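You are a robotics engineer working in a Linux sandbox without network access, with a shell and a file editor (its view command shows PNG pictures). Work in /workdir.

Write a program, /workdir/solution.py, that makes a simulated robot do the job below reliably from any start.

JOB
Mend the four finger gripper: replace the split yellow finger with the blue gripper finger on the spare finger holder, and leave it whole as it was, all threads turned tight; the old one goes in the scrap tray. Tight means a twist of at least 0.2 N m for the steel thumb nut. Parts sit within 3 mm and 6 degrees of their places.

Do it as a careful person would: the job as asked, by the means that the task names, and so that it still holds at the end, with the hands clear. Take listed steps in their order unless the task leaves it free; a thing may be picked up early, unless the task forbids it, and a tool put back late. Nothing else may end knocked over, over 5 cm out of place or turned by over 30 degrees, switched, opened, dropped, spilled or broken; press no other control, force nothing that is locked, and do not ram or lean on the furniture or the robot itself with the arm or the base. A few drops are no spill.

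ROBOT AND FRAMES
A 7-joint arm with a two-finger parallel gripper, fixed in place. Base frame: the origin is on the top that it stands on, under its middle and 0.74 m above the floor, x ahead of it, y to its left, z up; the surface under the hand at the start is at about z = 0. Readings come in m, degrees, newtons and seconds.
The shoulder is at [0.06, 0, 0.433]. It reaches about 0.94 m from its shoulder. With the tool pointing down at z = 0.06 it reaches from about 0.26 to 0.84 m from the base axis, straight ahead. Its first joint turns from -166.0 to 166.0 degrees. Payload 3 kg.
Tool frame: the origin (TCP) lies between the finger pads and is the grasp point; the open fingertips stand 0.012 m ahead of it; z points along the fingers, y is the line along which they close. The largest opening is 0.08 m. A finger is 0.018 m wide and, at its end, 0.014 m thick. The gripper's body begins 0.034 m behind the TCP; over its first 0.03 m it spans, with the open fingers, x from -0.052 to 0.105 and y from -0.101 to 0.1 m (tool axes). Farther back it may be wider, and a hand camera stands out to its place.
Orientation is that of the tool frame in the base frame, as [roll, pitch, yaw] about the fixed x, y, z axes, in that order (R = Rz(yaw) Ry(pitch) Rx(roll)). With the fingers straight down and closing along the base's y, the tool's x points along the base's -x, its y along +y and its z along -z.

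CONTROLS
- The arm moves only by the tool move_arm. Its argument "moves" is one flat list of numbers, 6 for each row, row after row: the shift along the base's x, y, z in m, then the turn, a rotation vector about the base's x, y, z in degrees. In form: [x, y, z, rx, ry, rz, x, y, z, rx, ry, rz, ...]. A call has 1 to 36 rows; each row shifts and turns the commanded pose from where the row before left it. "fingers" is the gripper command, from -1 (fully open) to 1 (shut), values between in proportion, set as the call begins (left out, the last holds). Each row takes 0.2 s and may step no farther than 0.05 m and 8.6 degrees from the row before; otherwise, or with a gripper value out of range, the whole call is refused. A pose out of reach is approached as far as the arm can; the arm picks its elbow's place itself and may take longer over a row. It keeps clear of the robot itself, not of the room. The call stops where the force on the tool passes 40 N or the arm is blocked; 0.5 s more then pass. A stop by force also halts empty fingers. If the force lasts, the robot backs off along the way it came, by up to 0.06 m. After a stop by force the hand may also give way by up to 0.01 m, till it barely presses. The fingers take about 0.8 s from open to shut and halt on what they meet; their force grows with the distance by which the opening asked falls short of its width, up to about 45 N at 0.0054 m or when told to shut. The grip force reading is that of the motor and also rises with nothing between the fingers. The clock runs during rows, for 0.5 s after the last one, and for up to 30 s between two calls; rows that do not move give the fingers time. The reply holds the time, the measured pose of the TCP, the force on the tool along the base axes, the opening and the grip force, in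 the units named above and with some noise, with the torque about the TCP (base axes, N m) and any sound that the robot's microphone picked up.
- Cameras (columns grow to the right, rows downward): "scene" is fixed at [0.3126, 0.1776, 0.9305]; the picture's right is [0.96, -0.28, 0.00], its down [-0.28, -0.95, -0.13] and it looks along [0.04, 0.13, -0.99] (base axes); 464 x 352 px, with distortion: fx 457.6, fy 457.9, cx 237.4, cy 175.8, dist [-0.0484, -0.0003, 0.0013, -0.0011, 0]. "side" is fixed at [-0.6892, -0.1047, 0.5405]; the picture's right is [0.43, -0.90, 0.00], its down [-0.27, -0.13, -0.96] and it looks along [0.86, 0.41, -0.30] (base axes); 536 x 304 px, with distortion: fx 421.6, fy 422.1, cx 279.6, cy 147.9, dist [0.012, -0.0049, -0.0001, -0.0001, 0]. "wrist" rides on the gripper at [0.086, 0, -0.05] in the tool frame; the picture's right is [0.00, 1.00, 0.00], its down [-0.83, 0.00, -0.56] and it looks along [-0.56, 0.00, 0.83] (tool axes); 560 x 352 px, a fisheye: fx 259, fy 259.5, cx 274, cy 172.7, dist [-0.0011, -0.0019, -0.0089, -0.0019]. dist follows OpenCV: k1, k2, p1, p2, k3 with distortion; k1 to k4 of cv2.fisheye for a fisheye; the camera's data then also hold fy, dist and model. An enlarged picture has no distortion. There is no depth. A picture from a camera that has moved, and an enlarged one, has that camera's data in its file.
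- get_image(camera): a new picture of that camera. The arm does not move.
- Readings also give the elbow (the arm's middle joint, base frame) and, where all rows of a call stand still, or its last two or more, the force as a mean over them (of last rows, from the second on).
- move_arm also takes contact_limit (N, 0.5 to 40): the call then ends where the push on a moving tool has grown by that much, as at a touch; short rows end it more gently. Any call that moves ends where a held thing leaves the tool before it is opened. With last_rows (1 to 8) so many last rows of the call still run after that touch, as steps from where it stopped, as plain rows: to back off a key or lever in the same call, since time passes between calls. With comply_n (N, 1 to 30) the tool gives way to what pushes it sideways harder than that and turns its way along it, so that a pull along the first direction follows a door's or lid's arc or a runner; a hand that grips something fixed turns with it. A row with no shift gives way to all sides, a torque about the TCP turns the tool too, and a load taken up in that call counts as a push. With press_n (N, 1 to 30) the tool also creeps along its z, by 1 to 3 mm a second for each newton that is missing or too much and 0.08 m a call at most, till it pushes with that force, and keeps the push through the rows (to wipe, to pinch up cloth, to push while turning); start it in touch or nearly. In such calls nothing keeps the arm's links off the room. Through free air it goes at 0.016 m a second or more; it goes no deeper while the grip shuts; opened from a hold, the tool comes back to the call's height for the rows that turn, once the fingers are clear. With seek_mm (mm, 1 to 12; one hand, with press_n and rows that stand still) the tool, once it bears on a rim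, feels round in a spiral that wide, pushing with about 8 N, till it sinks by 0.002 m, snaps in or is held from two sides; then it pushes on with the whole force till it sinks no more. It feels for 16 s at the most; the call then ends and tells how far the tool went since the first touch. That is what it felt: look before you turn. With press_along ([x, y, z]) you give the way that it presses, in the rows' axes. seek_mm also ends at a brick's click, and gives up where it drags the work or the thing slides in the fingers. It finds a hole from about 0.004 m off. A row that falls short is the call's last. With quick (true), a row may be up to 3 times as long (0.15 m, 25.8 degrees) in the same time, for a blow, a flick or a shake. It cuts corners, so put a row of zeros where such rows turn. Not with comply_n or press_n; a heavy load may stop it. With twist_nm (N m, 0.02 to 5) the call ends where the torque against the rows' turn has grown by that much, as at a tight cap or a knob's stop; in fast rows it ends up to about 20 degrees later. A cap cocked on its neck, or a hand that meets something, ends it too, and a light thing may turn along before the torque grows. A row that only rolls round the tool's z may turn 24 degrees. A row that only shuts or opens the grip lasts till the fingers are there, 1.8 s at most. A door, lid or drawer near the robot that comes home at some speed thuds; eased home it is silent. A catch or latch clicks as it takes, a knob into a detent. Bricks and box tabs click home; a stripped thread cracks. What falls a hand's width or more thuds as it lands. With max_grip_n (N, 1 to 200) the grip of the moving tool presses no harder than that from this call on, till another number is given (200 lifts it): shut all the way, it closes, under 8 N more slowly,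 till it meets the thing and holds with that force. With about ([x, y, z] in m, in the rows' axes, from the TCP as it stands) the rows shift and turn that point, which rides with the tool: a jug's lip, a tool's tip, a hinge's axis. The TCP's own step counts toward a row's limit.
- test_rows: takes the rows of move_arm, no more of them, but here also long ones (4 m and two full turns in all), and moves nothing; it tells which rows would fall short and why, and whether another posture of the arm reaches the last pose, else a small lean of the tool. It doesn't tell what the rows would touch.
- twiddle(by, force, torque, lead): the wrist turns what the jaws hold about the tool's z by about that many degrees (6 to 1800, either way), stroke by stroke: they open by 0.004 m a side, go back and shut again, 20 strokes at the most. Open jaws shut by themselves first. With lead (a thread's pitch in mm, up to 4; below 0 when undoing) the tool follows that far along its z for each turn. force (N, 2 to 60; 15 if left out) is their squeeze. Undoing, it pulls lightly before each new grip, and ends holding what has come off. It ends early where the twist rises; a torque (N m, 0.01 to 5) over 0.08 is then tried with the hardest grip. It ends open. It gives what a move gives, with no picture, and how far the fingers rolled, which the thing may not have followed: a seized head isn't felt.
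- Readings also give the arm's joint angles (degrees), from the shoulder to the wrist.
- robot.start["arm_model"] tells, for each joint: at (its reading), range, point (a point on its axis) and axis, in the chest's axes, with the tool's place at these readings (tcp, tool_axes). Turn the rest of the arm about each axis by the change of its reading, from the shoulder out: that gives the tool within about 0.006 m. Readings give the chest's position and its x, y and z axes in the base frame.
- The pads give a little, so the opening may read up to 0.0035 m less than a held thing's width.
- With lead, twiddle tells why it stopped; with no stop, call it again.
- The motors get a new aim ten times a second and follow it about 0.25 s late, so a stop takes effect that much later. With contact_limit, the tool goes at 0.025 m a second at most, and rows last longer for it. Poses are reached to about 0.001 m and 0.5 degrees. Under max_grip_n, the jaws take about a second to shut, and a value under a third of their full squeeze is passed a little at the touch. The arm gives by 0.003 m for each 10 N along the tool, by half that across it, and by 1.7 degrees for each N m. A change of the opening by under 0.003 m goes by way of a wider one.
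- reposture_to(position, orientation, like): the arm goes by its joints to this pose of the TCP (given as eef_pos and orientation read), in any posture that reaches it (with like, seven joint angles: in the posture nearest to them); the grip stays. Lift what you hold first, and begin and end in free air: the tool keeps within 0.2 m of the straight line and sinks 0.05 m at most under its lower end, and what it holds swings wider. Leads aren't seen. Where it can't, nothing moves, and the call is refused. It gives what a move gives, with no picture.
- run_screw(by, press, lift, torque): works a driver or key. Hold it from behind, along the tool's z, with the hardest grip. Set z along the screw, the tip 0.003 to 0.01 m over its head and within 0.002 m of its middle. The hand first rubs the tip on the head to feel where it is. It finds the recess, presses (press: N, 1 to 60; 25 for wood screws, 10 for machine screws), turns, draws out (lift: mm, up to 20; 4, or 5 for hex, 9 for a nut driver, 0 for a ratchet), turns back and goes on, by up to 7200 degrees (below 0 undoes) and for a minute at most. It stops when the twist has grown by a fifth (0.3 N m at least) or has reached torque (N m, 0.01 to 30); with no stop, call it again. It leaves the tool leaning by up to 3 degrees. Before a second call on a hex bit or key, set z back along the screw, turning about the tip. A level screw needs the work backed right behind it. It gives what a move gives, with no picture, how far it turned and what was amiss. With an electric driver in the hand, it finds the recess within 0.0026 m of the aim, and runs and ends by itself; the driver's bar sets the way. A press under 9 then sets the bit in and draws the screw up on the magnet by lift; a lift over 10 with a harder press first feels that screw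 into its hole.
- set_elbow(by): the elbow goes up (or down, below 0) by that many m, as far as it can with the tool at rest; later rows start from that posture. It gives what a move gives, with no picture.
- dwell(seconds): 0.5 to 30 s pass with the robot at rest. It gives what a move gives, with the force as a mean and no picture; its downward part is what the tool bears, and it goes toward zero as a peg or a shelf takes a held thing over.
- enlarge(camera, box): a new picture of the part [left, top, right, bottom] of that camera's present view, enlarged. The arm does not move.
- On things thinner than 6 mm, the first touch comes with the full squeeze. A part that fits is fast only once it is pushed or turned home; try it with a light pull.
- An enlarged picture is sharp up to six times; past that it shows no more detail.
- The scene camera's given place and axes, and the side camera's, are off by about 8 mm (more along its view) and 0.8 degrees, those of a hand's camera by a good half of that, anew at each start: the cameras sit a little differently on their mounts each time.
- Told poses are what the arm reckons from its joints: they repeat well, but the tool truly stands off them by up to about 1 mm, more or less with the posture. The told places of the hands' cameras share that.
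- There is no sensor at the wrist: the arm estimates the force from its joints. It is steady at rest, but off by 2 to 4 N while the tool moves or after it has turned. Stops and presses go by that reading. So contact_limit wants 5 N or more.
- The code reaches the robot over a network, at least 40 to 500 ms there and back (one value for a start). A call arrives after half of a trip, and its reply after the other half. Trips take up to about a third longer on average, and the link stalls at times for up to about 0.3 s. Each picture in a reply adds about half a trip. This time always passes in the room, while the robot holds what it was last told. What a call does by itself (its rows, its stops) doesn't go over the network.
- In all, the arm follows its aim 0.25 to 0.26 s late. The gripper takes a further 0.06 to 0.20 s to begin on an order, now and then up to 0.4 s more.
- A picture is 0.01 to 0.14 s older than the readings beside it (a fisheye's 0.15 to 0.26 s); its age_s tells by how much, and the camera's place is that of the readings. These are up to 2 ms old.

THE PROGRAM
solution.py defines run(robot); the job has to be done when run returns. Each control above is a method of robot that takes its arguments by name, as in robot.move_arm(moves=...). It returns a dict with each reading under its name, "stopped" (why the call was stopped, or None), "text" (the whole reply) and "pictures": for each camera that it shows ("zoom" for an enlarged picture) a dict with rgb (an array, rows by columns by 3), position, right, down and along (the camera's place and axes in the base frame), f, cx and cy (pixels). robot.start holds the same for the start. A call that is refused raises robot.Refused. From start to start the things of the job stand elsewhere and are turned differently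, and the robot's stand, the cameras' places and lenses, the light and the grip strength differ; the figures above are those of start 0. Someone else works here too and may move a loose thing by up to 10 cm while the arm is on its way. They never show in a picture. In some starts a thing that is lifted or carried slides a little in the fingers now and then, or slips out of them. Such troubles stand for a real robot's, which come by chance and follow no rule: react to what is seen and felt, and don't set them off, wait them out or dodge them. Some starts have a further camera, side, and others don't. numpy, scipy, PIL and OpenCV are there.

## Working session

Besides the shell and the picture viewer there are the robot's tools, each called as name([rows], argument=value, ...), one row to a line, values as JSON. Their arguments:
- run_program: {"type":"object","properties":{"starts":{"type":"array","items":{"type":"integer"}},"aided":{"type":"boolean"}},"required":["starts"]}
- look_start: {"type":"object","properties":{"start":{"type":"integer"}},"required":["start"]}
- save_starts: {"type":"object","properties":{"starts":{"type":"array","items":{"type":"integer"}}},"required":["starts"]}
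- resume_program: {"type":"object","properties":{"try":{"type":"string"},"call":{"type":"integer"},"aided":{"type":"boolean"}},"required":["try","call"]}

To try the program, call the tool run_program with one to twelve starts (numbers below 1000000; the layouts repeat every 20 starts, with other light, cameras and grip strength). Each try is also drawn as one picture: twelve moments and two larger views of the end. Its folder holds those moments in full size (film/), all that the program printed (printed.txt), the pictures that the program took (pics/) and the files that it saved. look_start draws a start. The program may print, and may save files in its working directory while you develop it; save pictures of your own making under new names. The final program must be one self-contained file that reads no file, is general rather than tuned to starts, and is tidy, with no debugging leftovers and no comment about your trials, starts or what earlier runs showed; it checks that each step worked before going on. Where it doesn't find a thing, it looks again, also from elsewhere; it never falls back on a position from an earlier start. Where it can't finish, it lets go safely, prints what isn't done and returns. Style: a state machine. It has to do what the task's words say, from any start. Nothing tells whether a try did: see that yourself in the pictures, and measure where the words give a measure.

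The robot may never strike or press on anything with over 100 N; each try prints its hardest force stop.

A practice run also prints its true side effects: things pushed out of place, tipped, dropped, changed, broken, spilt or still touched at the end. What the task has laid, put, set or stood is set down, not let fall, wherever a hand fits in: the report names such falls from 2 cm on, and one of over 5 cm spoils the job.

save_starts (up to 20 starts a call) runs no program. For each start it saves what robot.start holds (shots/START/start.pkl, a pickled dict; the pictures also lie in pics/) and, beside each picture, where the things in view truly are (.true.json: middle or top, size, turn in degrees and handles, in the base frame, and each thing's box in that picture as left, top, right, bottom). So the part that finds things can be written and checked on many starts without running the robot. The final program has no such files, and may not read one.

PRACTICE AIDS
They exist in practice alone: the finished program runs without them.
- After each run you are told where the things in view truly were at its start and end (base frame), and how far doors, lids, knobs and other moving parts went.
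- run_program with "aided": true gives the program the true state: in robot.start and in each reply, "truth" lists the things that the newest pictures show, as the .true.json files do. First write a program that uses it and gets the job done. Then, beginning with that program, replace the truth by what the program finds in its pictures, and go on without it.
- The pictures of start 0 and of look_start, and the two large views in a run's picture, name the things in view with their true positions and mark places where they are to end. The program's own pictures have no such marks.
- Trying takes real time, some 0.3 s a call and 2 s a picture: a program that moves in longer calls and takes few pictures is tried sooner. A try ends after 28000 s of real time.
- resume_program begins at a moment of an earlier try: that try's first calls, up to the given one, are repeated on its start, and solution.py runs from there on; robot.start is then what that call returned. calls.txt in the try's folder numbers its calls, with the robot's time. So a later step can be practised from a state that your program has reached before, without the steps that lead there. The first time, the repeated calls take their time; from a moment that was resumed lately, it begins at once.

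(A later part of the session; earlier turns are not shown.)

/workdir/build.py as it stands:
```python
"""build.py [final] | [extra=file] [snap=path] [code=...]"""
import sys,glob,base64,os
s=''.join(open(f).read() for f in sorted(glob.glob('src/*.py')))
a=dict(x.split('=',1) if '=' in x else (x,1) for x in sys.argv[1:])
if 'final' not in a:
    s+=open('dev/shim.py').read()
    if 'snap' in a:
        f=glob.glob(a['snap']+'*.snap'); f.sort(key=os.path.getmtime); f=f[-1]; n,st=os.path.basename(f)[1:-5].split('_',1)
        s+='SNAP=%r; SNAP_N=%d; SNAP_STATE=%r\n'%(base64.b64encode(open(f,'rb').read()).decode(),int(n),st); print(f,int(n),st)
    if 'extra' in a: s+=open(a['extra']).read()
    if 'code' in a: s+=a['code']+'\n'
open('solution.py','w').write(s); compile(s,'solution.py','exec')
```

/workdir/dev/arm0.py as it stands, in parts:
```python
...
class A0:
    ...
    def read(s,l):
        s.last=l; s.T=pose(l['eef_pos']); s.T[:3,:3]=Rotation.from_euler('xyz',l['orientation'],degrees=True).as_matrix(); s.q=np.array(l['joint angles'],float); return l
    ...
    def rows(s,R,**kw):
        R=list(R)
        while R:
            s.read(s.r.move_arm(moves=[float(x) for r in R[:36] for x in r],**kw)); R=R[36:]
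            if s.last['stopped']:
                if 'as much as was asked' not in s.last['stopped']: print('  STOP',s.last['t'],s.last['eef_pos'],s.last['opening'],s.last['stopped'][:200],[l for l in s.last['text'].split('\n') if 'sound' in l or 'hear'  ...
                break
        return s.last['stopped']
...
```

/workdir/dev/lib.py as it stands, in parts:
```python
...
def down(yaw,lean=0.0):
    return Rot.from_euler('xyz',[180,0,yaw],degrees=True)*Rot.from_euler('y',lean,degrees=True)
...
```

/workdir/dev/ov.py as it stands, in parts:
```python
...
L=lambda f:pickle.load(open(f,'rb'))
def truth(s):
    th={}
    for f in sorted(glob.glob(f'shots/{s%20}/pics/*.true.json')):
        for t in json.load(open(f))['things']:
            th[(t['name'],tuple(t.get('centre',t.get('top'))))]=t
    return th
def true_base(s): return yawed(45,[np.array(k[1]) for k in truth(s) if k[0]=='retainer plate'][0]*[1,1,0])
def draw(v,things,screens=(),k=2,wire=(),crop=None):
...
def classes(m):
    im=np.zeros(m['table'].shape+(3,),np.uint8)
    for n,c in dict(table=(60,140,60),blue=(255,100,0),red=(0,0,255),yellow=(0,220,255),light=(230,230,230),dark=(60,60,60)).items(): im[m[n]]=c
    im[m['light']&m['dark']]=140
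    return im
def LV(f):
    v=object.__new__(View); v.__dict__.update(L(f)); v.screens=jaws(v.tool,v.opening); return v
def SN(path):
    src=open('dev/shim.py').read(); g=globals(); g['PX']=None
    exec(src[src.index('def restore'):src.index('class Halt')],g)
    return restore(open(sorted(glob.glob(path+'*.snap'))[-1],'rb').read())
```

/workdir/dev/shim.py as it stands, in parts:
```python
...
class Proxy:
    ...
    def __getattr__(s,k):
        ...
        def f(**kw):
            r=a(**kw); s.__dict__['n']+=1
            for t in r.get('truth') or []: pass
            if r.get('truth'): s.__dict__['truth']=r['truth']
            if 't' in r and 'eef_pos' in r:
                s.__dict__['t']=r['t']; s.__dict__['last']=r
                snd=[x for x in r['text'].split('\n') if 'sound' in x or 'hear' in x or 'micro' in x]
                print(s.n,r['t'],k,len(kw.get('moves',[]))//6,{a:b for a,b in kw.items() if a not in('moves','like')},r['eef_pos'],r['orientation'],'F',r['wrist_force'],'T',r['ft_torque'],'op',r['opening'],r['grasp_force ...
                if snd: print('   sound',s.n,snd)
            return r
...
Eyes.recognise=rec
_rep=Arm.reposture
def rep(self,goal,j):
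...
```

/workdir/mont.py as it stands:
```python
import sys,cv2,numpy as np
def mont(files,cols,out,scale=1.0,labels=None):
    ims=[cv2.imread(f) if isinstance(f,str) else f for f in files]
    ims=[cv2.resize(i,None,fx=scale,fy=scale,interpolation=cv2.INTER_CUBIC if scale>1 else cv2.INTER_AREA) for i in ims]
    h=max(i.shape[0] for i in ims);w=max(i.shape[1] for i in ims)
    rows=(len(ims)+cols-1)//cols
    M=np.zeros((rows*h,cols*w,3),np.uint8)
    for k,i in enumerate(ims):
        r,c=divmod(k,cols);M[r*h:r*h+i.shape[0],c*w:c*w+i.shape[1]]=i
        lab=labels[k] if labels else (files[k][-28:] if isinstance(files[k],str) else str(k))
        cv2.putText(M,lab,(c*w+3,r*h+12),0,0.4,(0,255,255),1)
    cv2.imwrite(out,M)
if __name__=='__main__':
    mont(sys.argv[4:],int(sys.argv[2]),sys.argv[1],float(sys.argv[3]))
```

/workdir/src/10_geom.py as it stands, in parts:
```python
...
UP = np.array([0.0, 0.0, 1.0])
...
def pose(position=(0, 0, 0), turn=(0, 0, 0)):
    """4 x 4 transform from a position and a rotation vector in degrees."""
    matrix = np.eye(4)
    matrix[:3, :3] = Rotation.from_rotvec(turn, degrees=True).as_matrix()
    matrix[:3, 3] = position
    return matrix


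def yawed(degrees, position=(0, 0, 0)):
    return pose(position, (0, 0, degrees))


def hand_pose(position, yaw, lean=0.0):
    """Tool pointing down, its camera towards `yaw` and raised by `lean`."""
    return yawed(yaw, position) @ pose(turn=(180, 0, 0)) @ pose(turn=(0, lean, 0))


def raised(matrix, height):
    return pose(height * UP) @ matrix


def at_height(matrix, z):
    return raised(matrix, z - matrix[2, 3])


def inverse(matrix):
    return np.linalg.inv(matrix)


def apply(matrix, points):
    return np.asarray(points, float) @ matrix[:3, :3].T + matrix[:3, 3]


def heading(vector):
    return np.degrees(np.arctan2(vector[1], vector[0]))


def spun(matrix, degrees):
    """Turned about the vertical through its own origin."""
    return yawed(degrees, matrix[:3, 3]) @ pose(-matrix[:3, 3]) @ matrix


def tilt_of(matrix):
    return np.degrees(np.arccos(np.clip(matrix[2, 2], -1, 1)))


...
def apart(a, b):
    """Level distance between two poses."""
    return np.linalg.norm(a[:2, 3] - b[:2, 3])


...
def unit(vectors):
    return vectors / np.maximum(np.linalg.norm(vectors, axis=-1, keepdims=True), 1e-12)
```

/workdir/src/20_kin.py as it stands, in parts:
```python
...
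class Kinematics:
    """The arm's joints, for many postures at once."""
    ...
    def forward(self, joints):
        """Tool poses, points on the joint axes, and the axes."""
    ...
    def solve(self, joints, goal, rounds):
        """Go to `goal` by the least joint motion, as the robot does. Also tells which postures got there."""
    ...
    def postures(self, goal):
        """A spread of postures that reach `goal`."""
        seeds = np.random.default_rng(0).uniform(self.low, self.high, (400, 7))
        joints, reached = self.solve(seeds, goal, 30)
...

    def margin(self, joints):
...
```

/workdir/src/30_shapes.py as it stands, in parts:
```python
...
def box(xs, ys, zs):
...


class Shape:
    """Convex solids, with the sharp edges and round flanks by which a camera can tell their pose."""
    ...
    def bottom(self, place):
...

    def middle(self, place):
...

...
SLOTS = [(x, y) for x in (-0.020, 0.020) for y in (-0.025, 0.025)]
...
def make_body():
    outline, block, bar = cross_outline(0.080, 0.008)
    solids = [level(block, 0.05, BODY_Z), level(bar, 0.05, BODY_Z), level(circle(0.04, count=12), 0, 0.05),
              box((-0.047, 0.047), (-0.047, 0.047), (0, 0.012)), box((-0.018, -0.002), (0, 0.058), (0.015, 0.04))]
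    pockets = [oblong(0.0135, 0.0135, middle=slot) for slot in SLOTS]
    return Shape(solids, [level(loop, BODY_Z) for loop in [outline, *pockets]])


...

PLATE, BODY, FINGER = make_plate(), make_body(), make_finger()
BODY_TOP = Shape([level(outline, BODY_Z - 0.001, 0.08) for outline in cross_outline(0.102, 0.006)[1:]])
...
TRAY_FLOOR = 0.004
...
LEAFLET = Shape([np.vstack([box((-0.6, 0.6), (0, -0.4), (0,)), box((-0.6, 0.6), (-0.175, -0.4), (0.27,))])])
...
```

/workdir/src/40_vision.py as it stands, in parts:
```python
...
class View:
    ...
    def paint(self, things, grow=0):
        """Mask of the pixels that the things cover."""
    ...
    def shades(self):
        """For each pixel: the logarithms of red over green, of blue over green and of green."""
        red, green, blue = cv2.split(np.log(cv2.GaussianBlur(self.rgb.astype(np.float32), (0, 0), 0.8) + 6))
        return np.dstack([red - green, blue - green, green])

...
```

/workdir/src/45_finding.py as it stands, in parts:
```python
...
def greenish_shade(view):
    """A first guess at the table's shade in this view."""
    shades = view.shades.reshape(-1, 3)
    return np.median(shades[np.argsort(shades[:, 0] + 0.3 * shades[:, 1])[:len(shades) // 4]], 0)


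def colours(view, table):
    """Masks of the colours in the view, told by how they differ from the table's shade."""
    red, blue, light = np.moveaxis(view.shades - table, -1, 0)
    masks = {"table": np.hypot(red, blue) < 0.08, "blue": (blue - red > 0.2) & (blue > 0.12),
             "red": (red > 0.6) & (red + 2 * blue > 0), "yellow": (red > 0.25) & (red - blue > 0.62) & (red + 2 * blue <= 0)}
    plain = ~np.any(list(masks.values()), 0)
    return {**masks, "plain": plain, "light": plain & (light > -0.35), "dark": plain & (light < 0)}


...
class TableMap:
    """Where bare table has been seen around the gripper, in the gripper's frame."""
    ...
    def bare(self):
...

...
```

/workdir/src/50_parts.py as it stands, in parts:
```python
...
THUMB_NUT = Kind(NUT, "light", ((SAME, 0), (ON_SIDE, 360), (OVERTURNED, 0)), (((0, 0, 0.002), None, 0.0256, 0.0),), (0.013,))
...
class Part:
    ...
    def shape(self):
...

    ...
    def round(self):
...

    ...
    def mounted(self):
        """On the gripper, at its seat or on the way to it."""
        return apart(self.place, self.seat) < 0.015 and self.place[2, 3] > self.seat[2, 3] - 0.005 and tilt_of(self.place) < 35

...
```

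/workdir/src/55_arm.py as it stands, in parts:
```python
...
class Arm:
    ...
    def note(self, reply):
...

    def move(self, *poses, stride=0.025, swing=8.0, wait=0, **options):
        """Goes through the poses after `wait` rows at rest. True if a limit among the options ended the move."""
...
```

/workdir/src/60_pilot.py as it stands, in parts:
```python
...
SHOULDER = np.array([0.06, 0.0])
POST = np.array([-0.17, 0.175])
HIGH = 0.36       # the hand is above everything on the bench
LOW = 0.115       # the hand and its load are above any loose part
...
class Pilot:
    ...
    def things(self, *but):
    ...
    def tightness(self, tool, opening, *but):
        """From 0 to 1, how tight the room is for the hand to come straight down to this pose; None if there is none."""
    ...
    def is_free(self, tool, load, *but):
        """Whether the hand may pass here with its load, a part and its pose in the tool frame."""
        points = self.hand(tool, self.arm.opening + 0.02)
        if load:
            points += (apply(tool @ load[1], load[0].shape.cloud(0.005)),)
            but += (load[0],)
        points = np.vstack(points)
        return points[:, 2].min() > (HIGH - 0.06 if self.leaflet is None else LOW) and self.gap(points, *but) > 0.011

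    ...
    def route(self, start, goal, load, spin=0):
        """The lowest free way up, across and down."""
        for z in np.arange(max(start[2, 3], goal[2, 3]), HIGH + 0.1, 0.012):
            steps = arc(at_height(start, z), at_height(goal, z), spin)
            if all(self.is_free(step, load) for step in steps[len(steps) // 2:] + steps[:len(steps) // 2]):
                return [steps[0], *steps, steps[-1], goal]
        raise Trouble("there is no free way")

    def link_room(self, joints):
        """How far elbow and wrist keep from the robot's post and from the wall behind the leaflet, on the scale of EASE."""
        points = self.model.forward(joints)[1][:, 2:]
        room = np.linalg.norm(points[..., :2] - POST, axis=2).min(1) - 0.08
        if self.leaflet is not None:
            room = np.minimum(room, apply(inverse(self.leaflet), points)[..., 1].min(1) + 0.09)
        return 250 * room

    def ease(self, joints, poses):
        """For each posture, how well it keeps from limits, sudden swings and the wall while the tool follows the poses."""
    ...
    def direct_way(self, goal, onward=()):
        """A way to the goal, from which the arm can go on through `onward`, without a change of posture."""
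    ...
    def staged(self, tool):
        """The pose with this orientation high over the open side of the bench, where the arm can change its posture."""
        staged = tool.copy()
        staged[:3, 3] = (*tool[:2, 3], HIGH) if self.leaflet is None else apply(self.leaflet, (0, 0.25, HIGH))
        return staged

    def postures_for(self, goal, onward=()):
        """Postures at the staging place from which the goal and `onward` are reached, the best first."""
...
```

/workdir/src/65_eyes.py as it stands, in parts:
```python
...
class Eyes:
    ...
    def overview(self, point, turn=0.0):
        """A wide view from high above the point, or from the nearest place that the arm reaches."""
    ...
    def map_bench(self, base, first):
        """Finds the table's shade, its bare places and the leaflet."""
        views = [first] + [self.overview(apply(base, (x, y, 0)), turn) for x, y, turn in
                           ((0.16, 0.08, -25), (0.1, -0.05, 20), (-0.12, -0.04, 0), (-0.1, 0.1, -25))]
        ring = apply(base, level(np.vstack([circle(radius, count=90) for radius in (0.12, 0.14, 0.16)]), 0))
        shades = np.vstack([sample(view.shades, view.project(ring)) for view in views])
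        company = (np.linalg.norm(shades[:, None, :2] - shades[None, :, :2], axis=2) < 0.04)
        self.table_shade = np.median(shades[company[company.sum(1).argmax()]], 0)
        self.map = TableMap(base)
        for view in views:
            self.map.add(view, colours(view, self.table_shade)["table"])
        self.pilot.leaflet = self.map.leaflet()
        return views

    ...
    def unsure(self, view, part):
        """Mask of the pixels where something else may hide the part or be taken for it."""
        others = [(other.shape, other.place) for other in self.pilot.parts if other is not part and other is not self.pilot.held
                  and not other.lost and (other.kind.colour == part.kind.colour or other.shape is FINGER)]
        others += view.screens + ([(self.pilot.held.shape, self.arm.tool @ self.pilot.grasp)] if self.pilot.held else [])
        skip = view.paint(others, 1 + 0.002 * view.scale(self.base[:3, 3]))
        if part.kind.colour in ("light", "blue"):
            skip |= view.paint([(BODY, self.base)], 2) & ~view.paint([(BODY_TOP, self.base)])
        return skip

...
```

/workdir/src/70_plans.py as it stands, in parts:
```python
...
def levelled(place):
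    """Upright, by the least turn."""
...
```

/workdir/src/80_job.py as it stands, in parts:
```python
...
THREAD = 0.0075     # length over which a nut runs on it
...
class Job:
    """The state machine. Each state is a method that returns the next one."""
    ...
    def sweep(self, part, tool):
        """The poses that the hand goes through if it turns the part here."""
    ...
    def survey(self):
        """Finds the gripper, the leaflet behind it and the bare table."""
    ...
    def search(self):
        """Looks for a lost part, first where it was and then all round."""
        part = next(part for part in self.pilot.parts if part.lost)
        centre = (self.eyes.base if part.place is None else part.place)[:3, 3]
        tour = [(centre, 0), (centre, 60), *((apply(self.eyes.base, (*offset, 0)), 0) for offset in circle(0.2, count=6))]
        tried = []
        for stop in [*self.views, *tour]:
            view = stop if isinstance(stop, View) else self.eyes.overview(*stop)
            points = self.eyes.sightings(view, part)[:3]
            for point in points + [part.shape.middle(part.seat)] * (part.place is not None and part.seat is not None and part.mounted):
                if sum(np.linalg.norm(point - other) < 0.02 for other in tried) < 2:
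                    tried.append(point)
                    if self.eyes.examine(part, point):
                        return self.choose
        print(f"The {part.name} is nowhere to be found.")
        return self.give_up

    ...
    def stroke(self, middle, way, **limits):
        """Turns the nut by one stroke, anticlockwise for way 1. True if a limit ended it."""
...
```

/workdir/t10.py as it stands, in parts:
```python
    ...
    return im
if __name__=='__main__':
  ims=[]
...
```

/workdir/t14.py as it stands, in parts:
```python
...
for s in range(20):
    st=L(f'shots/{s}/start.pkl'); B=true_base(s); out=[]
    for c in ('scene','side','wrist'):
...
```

```bash
cd /workdir; wc -l src/*; python3 - <<'E'
s=open('src/80_job.py').read()
s=s.replace('''            for point in points + [part.shape.middle(part.seat)] * (part.place is not None and part.seat is not None and part.mounted):
''','''            if part.mounted:
                points.append(part.shape.middle(part.seat))
            for point in points:
''')
open('src/80_job.py','w').write(s)
s=open('src/50_parts.py').read()
s=s.replace('''        return apart(self.place, self.seat) < 0.015''','''        if self.place is None or self.seat is None:
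            return False
        return apart(self.place, self.seat) < 0.015''')
open('src/50_parts.py','w').write(s)
E
python3 build.py "code=HALT=lambda job,name: name=='reach'"
cat > t15.py <<'E'
exec(open('dev/ov.py').read())
d=sys.argv[1]; j=SN(d+'/s*search'); ims=[]
for f in sorted(glob.glob(d+'/v*.pkl'))[:9]:
    v=LV(f); ims+=[draw(v,[],k=1,wire=[(LEAFLET,j.pilot.leaflet)][:0]+j.pilot.things()),classes(colours(v,j.eyes.table_shade))]
m=(j.eyes.map.bare()*120+np.minimum(j.eyes.map.votes,4)*30).astype(np.uint8); m=cv2.cvtColor(m,cv2.COLOR_GRAY2BGR)
p=apply(inverse(j.eyes.map.base)@j.pilot.leaflet,[(-.3,0,0),(.3,0,0)])[:,:2]/0.005+120; cv2.line(m,*[tuple(int(x) for x in q) for q in p],(0,0,255))
ims.append(cv2.resize(m[::-1],(352,352),interpolation=cv2.INTER_NEAREST))
mont(ims,4,'v/a.png',0.7,['']*len(ims)); print(j.eyes.table_shade, j.eyes.base[:3,3], j.arm.mount)
E
python3 t15.py runs/020_start1
```

```text
  109 src/10_geom.py
   52 src/20_kin.py
  160 src/30_shapes.py
  213 src/40_vision.py
  126 src/45_finding.py
   56 src/50_parts.py
  110 src/55_arm.py
  163 src/60_pilot.py
  191 src/65_eyes.py
  120 src/70_plans.py
  292 src/80_job.py
 1592 total
[-0.1653 -0.1122  5.2163] [0.3356 0.2159 0.0003] [[ 0.0045 -0.8284 -0.5602  0.0941]
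 [ 1.      0.0056 -0.0003  0.0027]
 [ 0.0034 -0.5602  0.8284 -0.0607]
 [ 0.      0.      0.      1.    ]]
```

View /workdir/v/a.png

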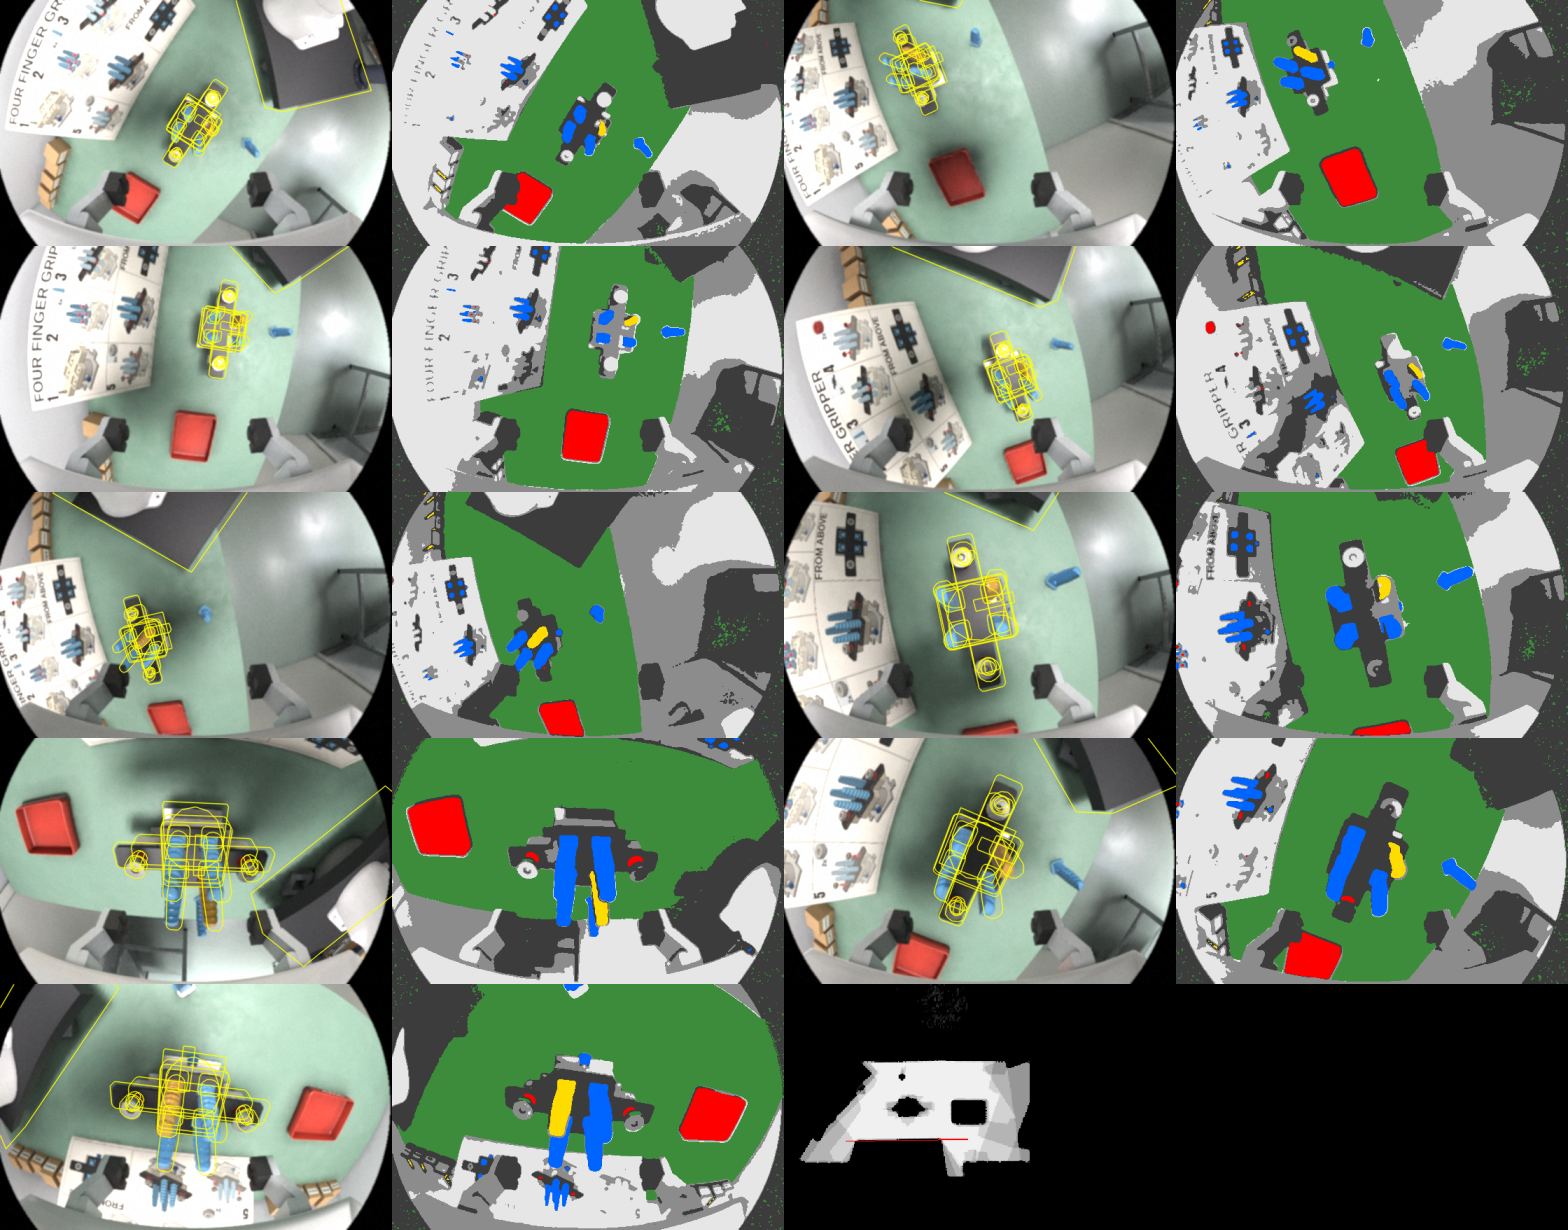

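```bash
cd /workdir; python3 - <<'E'
s=open('src/45_finding.py').read()
s=s.replace('''    red, blue, light = np.moveaxis(view.shades - table, -1, 0)''','''    red, blue = np.moveaxis(view.shades - table, -1, 0)''')
s=s.replace('''    plain = ~np.any(list(masks.values()), 0)
    return {**masks, "plain": plain, "light": plain & (light > -0.35), "dark": plain & (light < 0)}
''','''    return {**masks, "plain": ~np.any(list(masks.values()), 0)}
''')
s=s.replace("view.shades.reshape(-1, 3)","view.shades.reshape(-1, 2)")
open('src/45_finding.py','w').write(s)
s=open('src/40_vision.py').read()
s=s.replace('''the logarithms of red over green, of blue over green and of green.''','''the logarithms of red over green and of blue over green.''').replace("[red - green, blue - green, green]","[red - green, blue - green]")
open('src/40_vision.py','w').write(s)
s=open('src/50_parts.py').read()
s=s.replace('"dark"','"plain"').replace('"light"','"plain"')
open('src/50_parts.py','w').write(s)
s=open('src/65_eyes.py').read()
s=s.replace('''        if part.kind.colour in ("light", "blue"):
            skip |= view.paint([(BODY, self.base)], 2) & ~view.paint([(BODY_TOP, self.base)])
''','''        if part.kind.colour == "plain":
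            skip |= view.paint([(BODY, self.base)], 2)
        if part.kind.colour == "blue":
            skip |= view.paint([(PORT, self.base)], 2)
''')
s=s.replace("shades[:, None, :2] - shades[None, :, :2]","shades[:, None] - shades[None]")
open('src/65_eyes.py','w').write(s)
s=open('src/30_shapes.py').read()
s=s.replace('''box((-0.047, 0.047), (-0.047, 0.047), (0, 0.012)), box((-0.018, -0.002), (0, 0.058), (0.015, 0.04))]''','''box((-0.047, 0.047), (-0.047, 0.047), (0, 0.012)), *PORT.corners]''')
s=s.replace('''PLATE, BODY, FINGER =''','''PORT = Shape([box((-0.018, -0.002), (0.03, 0.058), (0.015, 0.04))])
PLATE, BODY, FINGER =''')
open('src/30_shapes.py','w').write(s)
s=open('dev/ov.py').read()
s=s.replace("light=(230,230,230),dark=(60,60,60)","plain=(140,140,140)").replace("    im[m['light']&m['dark']]=140\n","")
open('dev/ov.py','w').write(s)
E
python3 build.py "code=HALT=lambda job,name: name=='tighten'"
```

```text
(no output)
```

run_program(starts=[1])

```text
start 1: the program ran to its end; ended at 84 s after 39 calls; force stops 0; side effects: none; picture: runs/021_start1/film.png
truly, at the start (base frame, m): blue gripper finger middle [0.332, 0.247, 0.115], turned 135.0 degrees; blue gripper finger middle [0.207, 0.304, 0.049], turned 178.0 degrees; blue gripper finger middle [0.368, 0.212, 0.115], turned -45.0 degrees; blue gripper finger middle [0.339, 0.184, 0.115], turned -45.0 degrees; retainer plate middle [0.336, 0.216, 0.076], turned -135.0 degrees; red spacer middle [0.384, 0.264, 0.085], turned -135.0 degrees; red spacer middle [0.288, 0.168, 0.085], turned -135.0 degrees; steel thumb nut middle [0.384, 0.264, 0.097], turned -135.0 degrees; steel thumb nut middle [0.288, 0.168, 0.097], turned -135.0 degrees; split yellow finger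 middle [0.304, 0.219, 0.115], turned 135.0 degrees; mend scrap top [0.555, 0.407, 0.004], turned -135.0 degrees; scrap tray middle [0.555, 0.407, 0.015], turned -135.0 degrees; gripper leaflet middle [0.481, 0.005, 0.133], turned -134.0 degrees
truly, at the end (base frame, m): blue gripper finger middle [0.332, 0.247, 0.115], turned 135.0 degrees; blue gripper finger middle [0.207, 0.304, 0.049], turned 178.0 degrees; blue gripper finger middle [0.368, 0.212, 0.115], turned -45.0 degrees; blue gripper finger middle [0.339, 0.184, 0.115], turned -45.0 degrees; retainer plate middle [0.336, 0.216, 0.076], turned -135.0 degrees; red spacer middle [0.384, 0.264, 0.085], turned -135.0 degrees; red spacer middle [0.288, 0.168, 0.085], turned -135.0 degrees; steel thumb nut middle [0.384, 0.264, 0.097], turned -135.0 degrees; steel thumb nut middle [0.288, 0.168, 0.097], turned -135.0 degrees; split yellow finger middle [0.304, 0.219, 0.115], turned 135.0 degrees; mend scrap top [0.555, 0.407, 0.004], turned -135.0 degrees; spare finger holder middle [0.095, 0.117, 0.007], turned -135.0 degrees; gripper leaflet middle [0.481, 0.005, 0.133], turned -134.0 degrees; scrap tray middle [0.555, 0.407, 0.015], turned -135.0 degrees
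[0 t0 cpu0] survey  
   fit calibrate [18, 21, 24, 27] q 0.84 [-2.4 -2.7 -0.2] [ 0.   0.  -0.2]
   fit calibrate [18, 21, 24, 27] q 0.84 [ 0.  -0.   0.1] [ 0.  0. -0.]
[27 t55 cpu4] search  
   recognise scrap tray [30, 33] [530.  405.5  15. ] 1.90 [554.  407.8  -0.3] yaw 45.4 tilt 0.8
[33 t70 cpu4] search  
   recognise spare blue finger [36, 39] [216.  301.2  49. ] 1.76 [206.7 304.8  -0.2] yaw 179.4 tilt 0.2
[39 t84 cpu7] reach far thumb nut 
Traceback (most recent call last):
  File "solution.py", line 1690, in run
    job=Job(PX); job.run(job.survey)
                 ~~~~~~~^^^^^^^^^^^^
  File "solution.py", line 1330, in run
    state = state()
  File "solution.py", line 1680, in g
    return f(self)
  File "solution.py", line 1432, in reach
    for cost, tool, width in islice(planner.grips(part, to_turn_over), 24 if to_turn_over else 5):
                             ~~~~~~^^^^^^^^^^^^^^^^^^^^^^^^^^^^^^^^^^^^^^^^^^^^^^^^^^^^^^^^^^^^^^
  File "solution.py", line 1240, in grips
    if (tight := self.pilot.tightness(tool, width + SLACK, *[part] * to_turn_over)) is not None:
                                                            ~~~~~~~^~~~~~~~~~~~~~
TypeError: can't multiply sequence by non-int of type 'numpy.bool'
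```

```bash
cd /workdir; sed -i 's/self.pilot.tightness(tool, width + SLACK, \*\[part\] \* to_turn_over)/self.pilot.tightness(tool, width + SLACK, part if to_turn_over else None)/' src/70_plans.py
cat > dry.py <<'E'
exec(open('dev/ov.py').read())
import traceback
class Fake:
    class Refused(Exception): pass
    def __init__(s,st):
        s.start=st; s.k=Kinematics(st); s.q=np.array(st['joint angles'],float)[None]; s.T=s.k.forward(s.q)[0][0]; s.op=0.08; s.n=0; s.job=None; s.worst=99; s.reps=0; s.mingap=9
    def reply(s,stop=None):
        T=s.k.forward(s.q)[0][0]; s.n+=1
        return dict(eef_pos=T[:3,3],orientation=Rotation.from_matrix(T[:3,:3]).as_euler('xyz',degrees=True),opening=s.op,wrist_force=[0,0,0],ft_torque=[0,0,0],stopped=stop,**{'joint angles':s.q[0]})
    def move_arm(s,moves,fingers=None,contact_limit=None,twist_nm=None,**kw):
        if fingers is not None: s.op=s.job.width if fingers==1 else 0.04*(1-fingers)
        for r in np.reshape(moves,(-1,6)):
            assert np.linalg.norm(r[:3])<=0.05 and np.linalg.norm(r[3:])<=8.6,r
            N=pose(s.T[:3,3]+r[:3],r[3:])@pose(-s.T[:3,3])@s.T; p=s.job.pilot.held
            if p and contact_limit and r[2]<0:
                P=N@s.job.pilot.grasp
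                floor=(p.seat[2,3]+THREAD*(p.kind is THUMB_NUT)) if apart(P,p.seat)<0.01 else P[2,3]-p.shape.bottom(P)+TRAY_FLOOR*(p is s.job.scrap)
                if P[2,3]<floor-0.0005: return s.reply('as was asked')
            s.T=N
            if np.abs(r).max()>0:
                q,_=s.k.solve(s.q,s.T,3); s.q=np.clip(q,s.k.low,s.k.high); s.worst=min(s.worst,s.k.margin(s.q)[0])
        return s.reply()
    def dwell(s,seconds): return s.reply()
    def reposture_to(s,position,orientation,like):
        s.q=np.array(like)[None]; s.T=s.k.forward(s.q)[0][0]; s.reps+=1
        if V: print('   reposture',np.round(like))
        return s.reply()
def world(s):
    st=L(f'shots/{s}/start.pkl'); th=truth(s); B=true_base(s); R=Fake(st); job=Job(R); R.job=job; e=job.eyes; job.arm.note(R.reply()); job.arm.aim=job.arm.tool
    sp=[(k[1],t['yaw']) for k,t in th.items() if k[0]=='blue gripper finger' and k[1][2]<0.06][0]; tr=[(k[1],t['yaw']) for k,t in th.items() if k[0]=='mend scrap'][0]
    lf=[(k[1],t['yaw']) for k,t in th.items() if k[0]=='gripper leaflet']
    LF=yawed(lf[0][1]+180,(*lf[0][0][:2],0))@pose((0,0.0965,0)) if lf else B@pose((0,-0.13,0))
    SP=yawed(sp[1],(*sp[0][:2],0)); TR=yawed(tr[1],(*tr[0][:2],0))
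    def map_bench(base,view):
        e.map=TableMap(B); P=e.map.points; Q=apply(inverse(B),P); ok=(Q[...,1]<0.225)&(apply(inverse(LF),P)[...,1]>0)&~((P[...,0]<0.165)&(np.abs(P[...,1])<0.24))
        for T,x,y in((B,.1,.03),(B,.06,.06),(SP,.02,.02),(TR,.08,.06),(B@pose((-.24,.1,0)),.035,.035)): ok&=~(np.abs(apply(inverse(T),P)[...,:2])<(x,y)).all(-1)
        e.map.votes=ok*2.; job.pilot.leaflet=LF; return []
    def cal(base,g): e.base=B
    e.find_base=lambda:(e.overview(B[:3,3]) or B,SLOTS[1],None); e.map_bench=map_bench; e.calibrate=cal; job.arm.look=lambda *a:None
    e.watch=lambda v:True; e.confirm=lambda p:True; e.locate_in_hand=lambda v:None; e.locate_seat=lambda v:job.pilot.held.seat
    job.survey(); job.tray.place,job.tray.lost=TR,False; job.parts[1].place,job.parts[1].lost=SP,False
    def search():
        p=next(p for p in job.parts if p.lost); t=tilt_of(p.place); p.lost=False
        if t<30: P=levelled(p.place)
        else: P=pose(turn=unit(np.cross(p.place[:3,2],UP))*(t-90))@p.place; P[:3,3]=p.place[:3,3]
        p.place=raised(P,-p.shape.bottom(P)); return job.choose
    job.search=search
    def loosen():
        m=job.arm.aim; [job.stroke(m,1) for _ in range(3)]; job.arm.move(raised(m,THREAD)); job.part.threaded=False; job.part.place=raised(job.part.place,THREAD); return job.lift
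    def tighten():
        m=job.arm.aim; [job.stroke(m,-1) for _ in range(3)]; job.part.tight=True; job.part.place=job.part.seat; return job.release
    job.loosen,job.tighten,job.inspect=loosen,tighten,lambda:job.finish
    return job,R,B
def drive(job,R,B):
    state=job.choose; picks=0; bad=[]
    while state:
        name=state.__name__; t=time.time()
        try: state=state()
        except Trouble as tr:
            bad.append((name,job.part.name,str(tr))); state=job.recover if len(bad)<3 else None
        picks+=name=='lift'
        if V and name in('reach','carry'):
            T=inverse(B)@job.arm.tool; print('%-6s %-20s uv %s yaw %4.0f lean %3.0f  j %s %.1fs'%(name,job.part.name,np.round(T[:3,3],3),heading(T[:3,0]),np.degrees(np.arcsin(T[2,0])),job.arm.joints.round(),time.time()-t))
    return picks,bad
if __name__=='__main__':
    S=[int(a) for a in sys.argv[1:]] or range(20); V=len(S)==1
    for s in S:
        t=time.time(); job,R,B=world(s); picks,bad=drive(job,R,B); print(s,'picks',picks,'reps',R.reps,'margin %.0f'%R.worst,'cpu %.0f'%(time.time()-t),bad,flush=True)
E
python3 dry.py 1
```

```text
reach  far thumb nut        uv [0.068 0.    0.105] yaw  180 lean  17  j [ 49.  27.  -9. 138.   5.  32.  -9.] 0.3s
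carry  far thumb nut        uv [0.125 0.075 0.134] yaw  180 lean  17  j [ 55.  28.  -6. 129.   6.  41.  -1.] 0.3s
reach  near thumb nut       uv [0.125 0.075 0.133] yaw  180 lean  17  j [ 55.  28.  -6. 128.   6.  41.  -1.] 2.0s
reach  near thumb nut       uv [0.125 0.075 0.21 ] yaw  180 lean  17  j [ 56.  17.  -7. 130.   4.  50.   1.] 1.8s
reach  near thumb nut       uv [0.125 0.075 0.22 ] yaw  180 lean  17  j [ 56.  16.  -7. 130.   4.  51.   1.] 1.8s
1 picks 1 reps 0 margin 26 cpu 6 [('reach', 'near thumb nut', 'the arm has no way to get there'), ('reach', 'near thumb nut', 'the arm has no way to get there'), ('reach', 'near thumb nut', 'the arm has no way to get there')]
```

```bash
cd /workdir; cat > t16.py <<'E'
exec(open('dry.py').read().split("if __name__")[0]); V=False
for s in (0,1,18,2,9):
  job,R,B=world(s); P=job.pilot; nut=job.parts[-2]
  for yaw,lean in ((45,17),(45,12),(225,-17),(225,-22)):
    T=hand_pose(nut.seat[:3,3]+0.008*UP,yaw,lean); g=[P.tightness(spun(T,a),0.035) for a in (-30,-15,0,15,30)]
    Q=P.model.postures(P.staged(T)); top=raised(T,0.06)
    e0=P.ease(Q,[P.staged(T),*P.route(P.staged(T),top,None)]); e1=P.ease(Q,[P.staged(T),*P.route(P.staged(T),top,None),*job.sweep(nut,T)])
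    Q2=P.model.postures(T); e2=P.ease(Q2,job.sweep(nut,T))
    nat=P.direct_way(top,job.sweep(nut,T)) is not None
    print(s,yaw,lean,np.round([-1 if x is None else x for x in g],2),len(Q),'%.1f %.1f'%(e0.max(),e1.max()),Q[e1.argmax()].round(),'| local %.1f'%e2.max(),Q2[e2.argmax()].round(),nat,len(P.postures_for(top,job.sweep(nut,T))))
E
python3 t16.py
```

```text
0 45 17 [0.43 0.52 0.41 0.52 0.43] 133 -1.5 -1.5 [  -8.  -73.   74.  150.   75.   68. -205.] | local 9.6 [-53. -33. 135. 158. 145.  19.  80.] False 0
0 45 12 [ 0.39 -1.    0.54 -1.    0.39] 131 -1.0 -1.0 [  -3.  -52.   71.  149.   58.   56. -198.] | local 14.3 [   5.   25.   34.  158. -133.   16.  -57.] False 0
0 225 -17 [0.5  0.49 0.61 0.44 0.5 ] 134 -1.1 -1.1 [ -9. -75.  74. 150.  76.  70. -26.] | local 9.8 [ 127.   33.  -44.  158.  146.   19. -101.] False 0
0 225 -22 [-1.   -1.   -1.   -1.    0.19] 135 -1.4 -1.4 [-10. -92.  74. 152.  87.  79. -28.] | local 1.5 [ -2. -78. 129. 168. 143.  54. -45.] False 0
1 45 17 [0.43 0.52 0.41 0.52 0.43] 27 -0.2 -0.2 [ 104.  -78.  -54.  173.  -67.   73. -124.] | local 11.3 [104.  30. -46. 161. 140.  24.  59.] False 0
1 45 12 [ 0.39 -1.    0.54 -1.    0.39] 70 -0.8 -0.8 [ 107.  -77.  -55.  170.  -63.   76. -124.] | local 14.5 [ -18.   27.   34.  156. -139.   12.  -74.] False 0
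1 225 -17 [0.5  0.49 0.61 0.44 0.5 ] 33 -0.0 -0.0 [ -1. -97.  63. 172.  75.  87. -38.] | local 11.1 [ -75.  -31.  133.  161.  140.   25. -119.] False 0
1 225 -22 [0.22 0.25 0.23 0.25 0.19] 3 -0.2 -0.2 [  73.  -23.   -7.  152.  160.  -32. -144.] | local 7.4 [ -59.  -41.  125.  165.  145.   37. -112.] False 0
18 45 17 [0.43 0.52 0.41 0.52 0.43] 125 -3.3 -3.3 [ 115.  -37.  -54.  156.  -54.   44. -122.] | local 17.3 [107.  32. -41. 153. 137.  18.  71.] False 0
18 45 12 [ 0.39 -1.    0.54 -1.    0.39] 127 1.6 -0.2 [  97.  -26.  -35.  155.  -30.   39. -139.] | local 21.2 [ 87.  27. -25. 150. 131.   9.  71.] False 0
18 225 -17 [0.5  0.49 0.61 0.44 0.5 ] 137 1.3 -0.6 [ -2. -57.  69. 154.  65.  54. -25.] | local 17.1 [ 114.   35.  -46.  154.  134.   22. -102.] False 0
18 225 -22 [0.22 0.25 0.23 0.25 0.19] 147 -0.3 -0.3 [  1. -58.  70. 157.  69.  48. -26.] | local 10.6 [ -61.  -38.  130.  155.  144.   26. -108.] False 0
2 45 17 [0.43 0.52 0.41 0.52 0.43] 116 8.1 -1.5 [ 118.  -35.  -65.  150.  -55.   42. -131.] | local 21.4 [ 82.  30. -29. 145. 128.  13.  65.] False 0
2 45 12 [ 0.39 -1.    0.54 -1.    0.39] 117 10.4 2.5 [ -59.   35.  114.  147.  -49.   47. -135.] | local 21.5 [ 61.  27. -10. 143. 118.   3.  70.] False 0
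2 225 -17 [0.5  0.49 0.61 0.44 0.5 ] 145 8.6 -1.2 [118. -35. -64. 150. -55.  42.  49.] | local 21.1 [  85.   31.  -32.  145.  127.   15. -113.] False 0
2 225 -22 [0.22 0.25 0.23 0.25 0.19] 140 7.0 -0.3 [-68.  32. 119. 152. -59.  35.  52.] | local 20.6 [ 104.   39.  -48.  149.  133.   27. -110.] False 0
9 45 17 [0.43 0.52 0.41 0.52 0.43] 134 -14.2 -14.2 [ -44.   34.  110.  145.  -58.   46. -119.] | local 20.6 [  14.   29.   26.  144. -128.   13.  -62.] False 0
9 45 12 [ 0.39 -1.    0.54 -1.    0.39] 141 8.2 8.2 [  77.  -11.  -12.  146.  -11.   34. -151.] | local 21.3 [ 74.  29.  -7. 139. 127.  -2.  75.] False 4
9 225 -17 [0.5  0.49 0.61 0.44 0.5 ] 138 8.2 -1.0 [-71.  16. 135. 148. -33.  32.  45.] | local 20.7 [ 101.   33.  -31.  143.  131.   10. -100.] False 0
9 225 -22 [0.44 0.25 0.23 0.25 0.19] 139 3.0 -1.5 [ 10. -24.  60. 151.  29.  23.   2.] | local 13.9 [117.  39. -44. 146. 139.  18. -99.] False 0
```

```bash
cd /workdir; python3 - <<'E'
s=open('src/60_pilot.py').read()
s=s.replace("np.arange(max(start[2, 3], goal[2, 3]), HIGH + 0.1, 0.012)","np.arange(min(start[2, 3], goal[2, 3]), HIGH + 0.1, 0.012)")
s=s.replace('''"""The lowest free way up, across and down."""''','''"""The lowest free way: straight up or down, across, and straight to the goal."""''')
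s=s.replace("HIGH = 0.36  ","HIGH = 0.34  ").replace("HIGH - 0.06 if","HIGH - 0.045 if")
s=s.replace('''        staged[:3, 3] = (*tool[:2, 3], HIGH) if self.leaflet is None else apply(self.leaflet, (0, 0.25, HIGH))
        return staged
''','''        if self.leaflet is not None:
            line = apply(self.leaflet, [(x, 0.25, 0) for x in np.arange(-0.2, 0.3, 0.02)])[:, :2]
            staged[:2, 3] = line[np.argmin(np.abs(np.linalg.norm(line - SHOULDER, axis=1) - 0.5))]
        return at_height(staged, HIGH)
''')
open('src/60_pilot.py','w').write(s)
E
python3 t16.py
```

```text
0 45 17 [0.43 0.52 0.41 0.52 0.43] 139 -9.2 -9.2 [ -31.   41.   97.  139.  -68.   51. -115.] | local 9.6 [-53. -33. 135. 158. 145.  19.  80.] False 0
0 45 12 [ 0.39 -1.    0.54 -1.    0.39] 145 -12.7 -12.7 [ -29.   45.   96.  136.  -64.   57. -118.] | local 14.3 [   5.   25.   34.  158. -133.   16.  -57.] False 0
0 225 -17 [0.5  0.49 0.61 0.44 0.5 ] 144 -6.3 -6.3 [160.  44. -95. 140.  61.  44. -21.] | local 9.8 [ 127.   33.  -44.  158.  146.   19. -101.] False 0
0 225 -22 [-1.   -1.   -1.   -1.    0.19] 144 -0.9 -0.9 [-18. -41.  85. 142.  62.  35. -22.] | local 1.5 [ -2. -78. 129. 168. 143.  54. -45.] False 0
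1 45 17 [0.43 0.52 0.41 0.52 0.43] 112 3.7 -0.5 [ -44.   53.   99.  140.  -74.   57. -125.] | local 11.3 [104.  30. -46. 161. 140.  24.  59.] False 0
1 45 12 [ 0.39 -1.    0.54 -1.    0.39] 120 2.6 -0.7 [ -41.   57.   99.  138.  -71.   64. -127.] | local 14.5 [ -18.   27.   34.  156. -139.   12.  -74.] False 0
1 225 -17 [0.5  0.49 0.61 0.44 0.5 ] 161 4.0 -0.4 [136. -51. -81. 141. -73.  55.  55.] | local 11.1 [ -75.  -31.  133.  161.  140.   25. -119.] False 0
1 225 -22 [0.22 0.25 0.23 0.25 0.19] 157 3.9 -0.4 [-47.  49.  99. 143. -78.  49.  58.] | local 7.4 [ -59.  -41.  125.  165.  145.   37. -112.] False 0
18 45 17 [0.43 0.52 0.41 0.52 0.43] 128 13.3 -0.4 [ -41.   33.  101.  143.  -60.   42. -123.] | local 17.3 [107.  32. -41. 153. 137.  18.  71.] False 0
18 45 12 [ 0.39 -1.    0.54 -1.    0.39] 134 3.3 -8.4 [ -34.   49.   99.  139.  -66.   59. -120.] | local 21.2 [ 87.  27. -25. 150. 131.   9.  71.] False 0
18 225 -17 [0.5  0.49 0.61 0.44 0.5 ] 144 14.5 13.6 [-15. -30.  79. 144.  46.  33. -16.] | local 17.1 [ 114.   35.  -46.  154.  134.   22. -102.] False 5
18 225 -22 [0.22 0.25 0.23 0.25 0.19] 144 6.4 -1.0 [-17. -42.  82. 145.  65.  36. -27.] | local 10.6 [ -61.  -38.  130.  155.  144.   26. -108.] False 0
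2 45 17 [0.43 0.52 0.41 0.52 0.43] 119 18.8 7.1 [ -48.   33.  101.  143.  -59.   41. -129.] | local 21.4 [ 82.  30. -29. 145. 128.  13.  65.] False 1
2 45 12 [ 0.39 -1.    0.54 -1.    0.39] 120 17.0 15.4 [ -46.   31.  100.  141.  -50.   44. -135.] | local 21.5 [ 61.  27. -10. 143. 118.   3.  70.] False 4
2 225 -17 [0.5  0.49 0.61 0.44 0.5 ] 155 18.6 16.5 [-21. -30.  79. 144.  49.  34. -24.] | local 21.1 [  85.   31.  -32.  145.  127.   15. -113.] False 10
2 225 -22 [0.22 0.25 0.23 0.25 0.19] 156 18.3 13.6 [-20. -32.  80. 146.  58.  29. -30.] | local 20.6 [ 104.   39.  -48.  149.  133.   27. -110.] False 3
9 45 17 [0.43 0.52 0.41 0.52 0.43] 139 12.5 3.5 [ -38.   28.  102.  142.  -56.   40. -120.] | local 20.6 [  14.   29.   26.  144. -128.   13.  -62.] False 0
9 45 12 [ 0.39 -1.    0.54 -1.    0.39] 143 16.1 9.8 [  65.   -6.   -1.  144.   -8.   31. -154.] | local 21.3 [ 74.  29.  -7. 139. 127.  -2.  75.] False 10
9 225 -17 [0.5  0.49 0.61 0.44 0.5 ] 142 12.0 -2.8 [-16. -41.  82. 142.  57.  41. -19.] | local 20.7 [ 101.   33.  -31.  143.  131.   10. -100.] False 0
9 225 -22 [0.44 0.25 0.23 0.25 0.19] 136 7.2 0.4 [-12. -35.  82. 145.  56.  30. -17.] | local 13.9 [117.  39. -44. 146. 139.  18. -99.] False 0
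```

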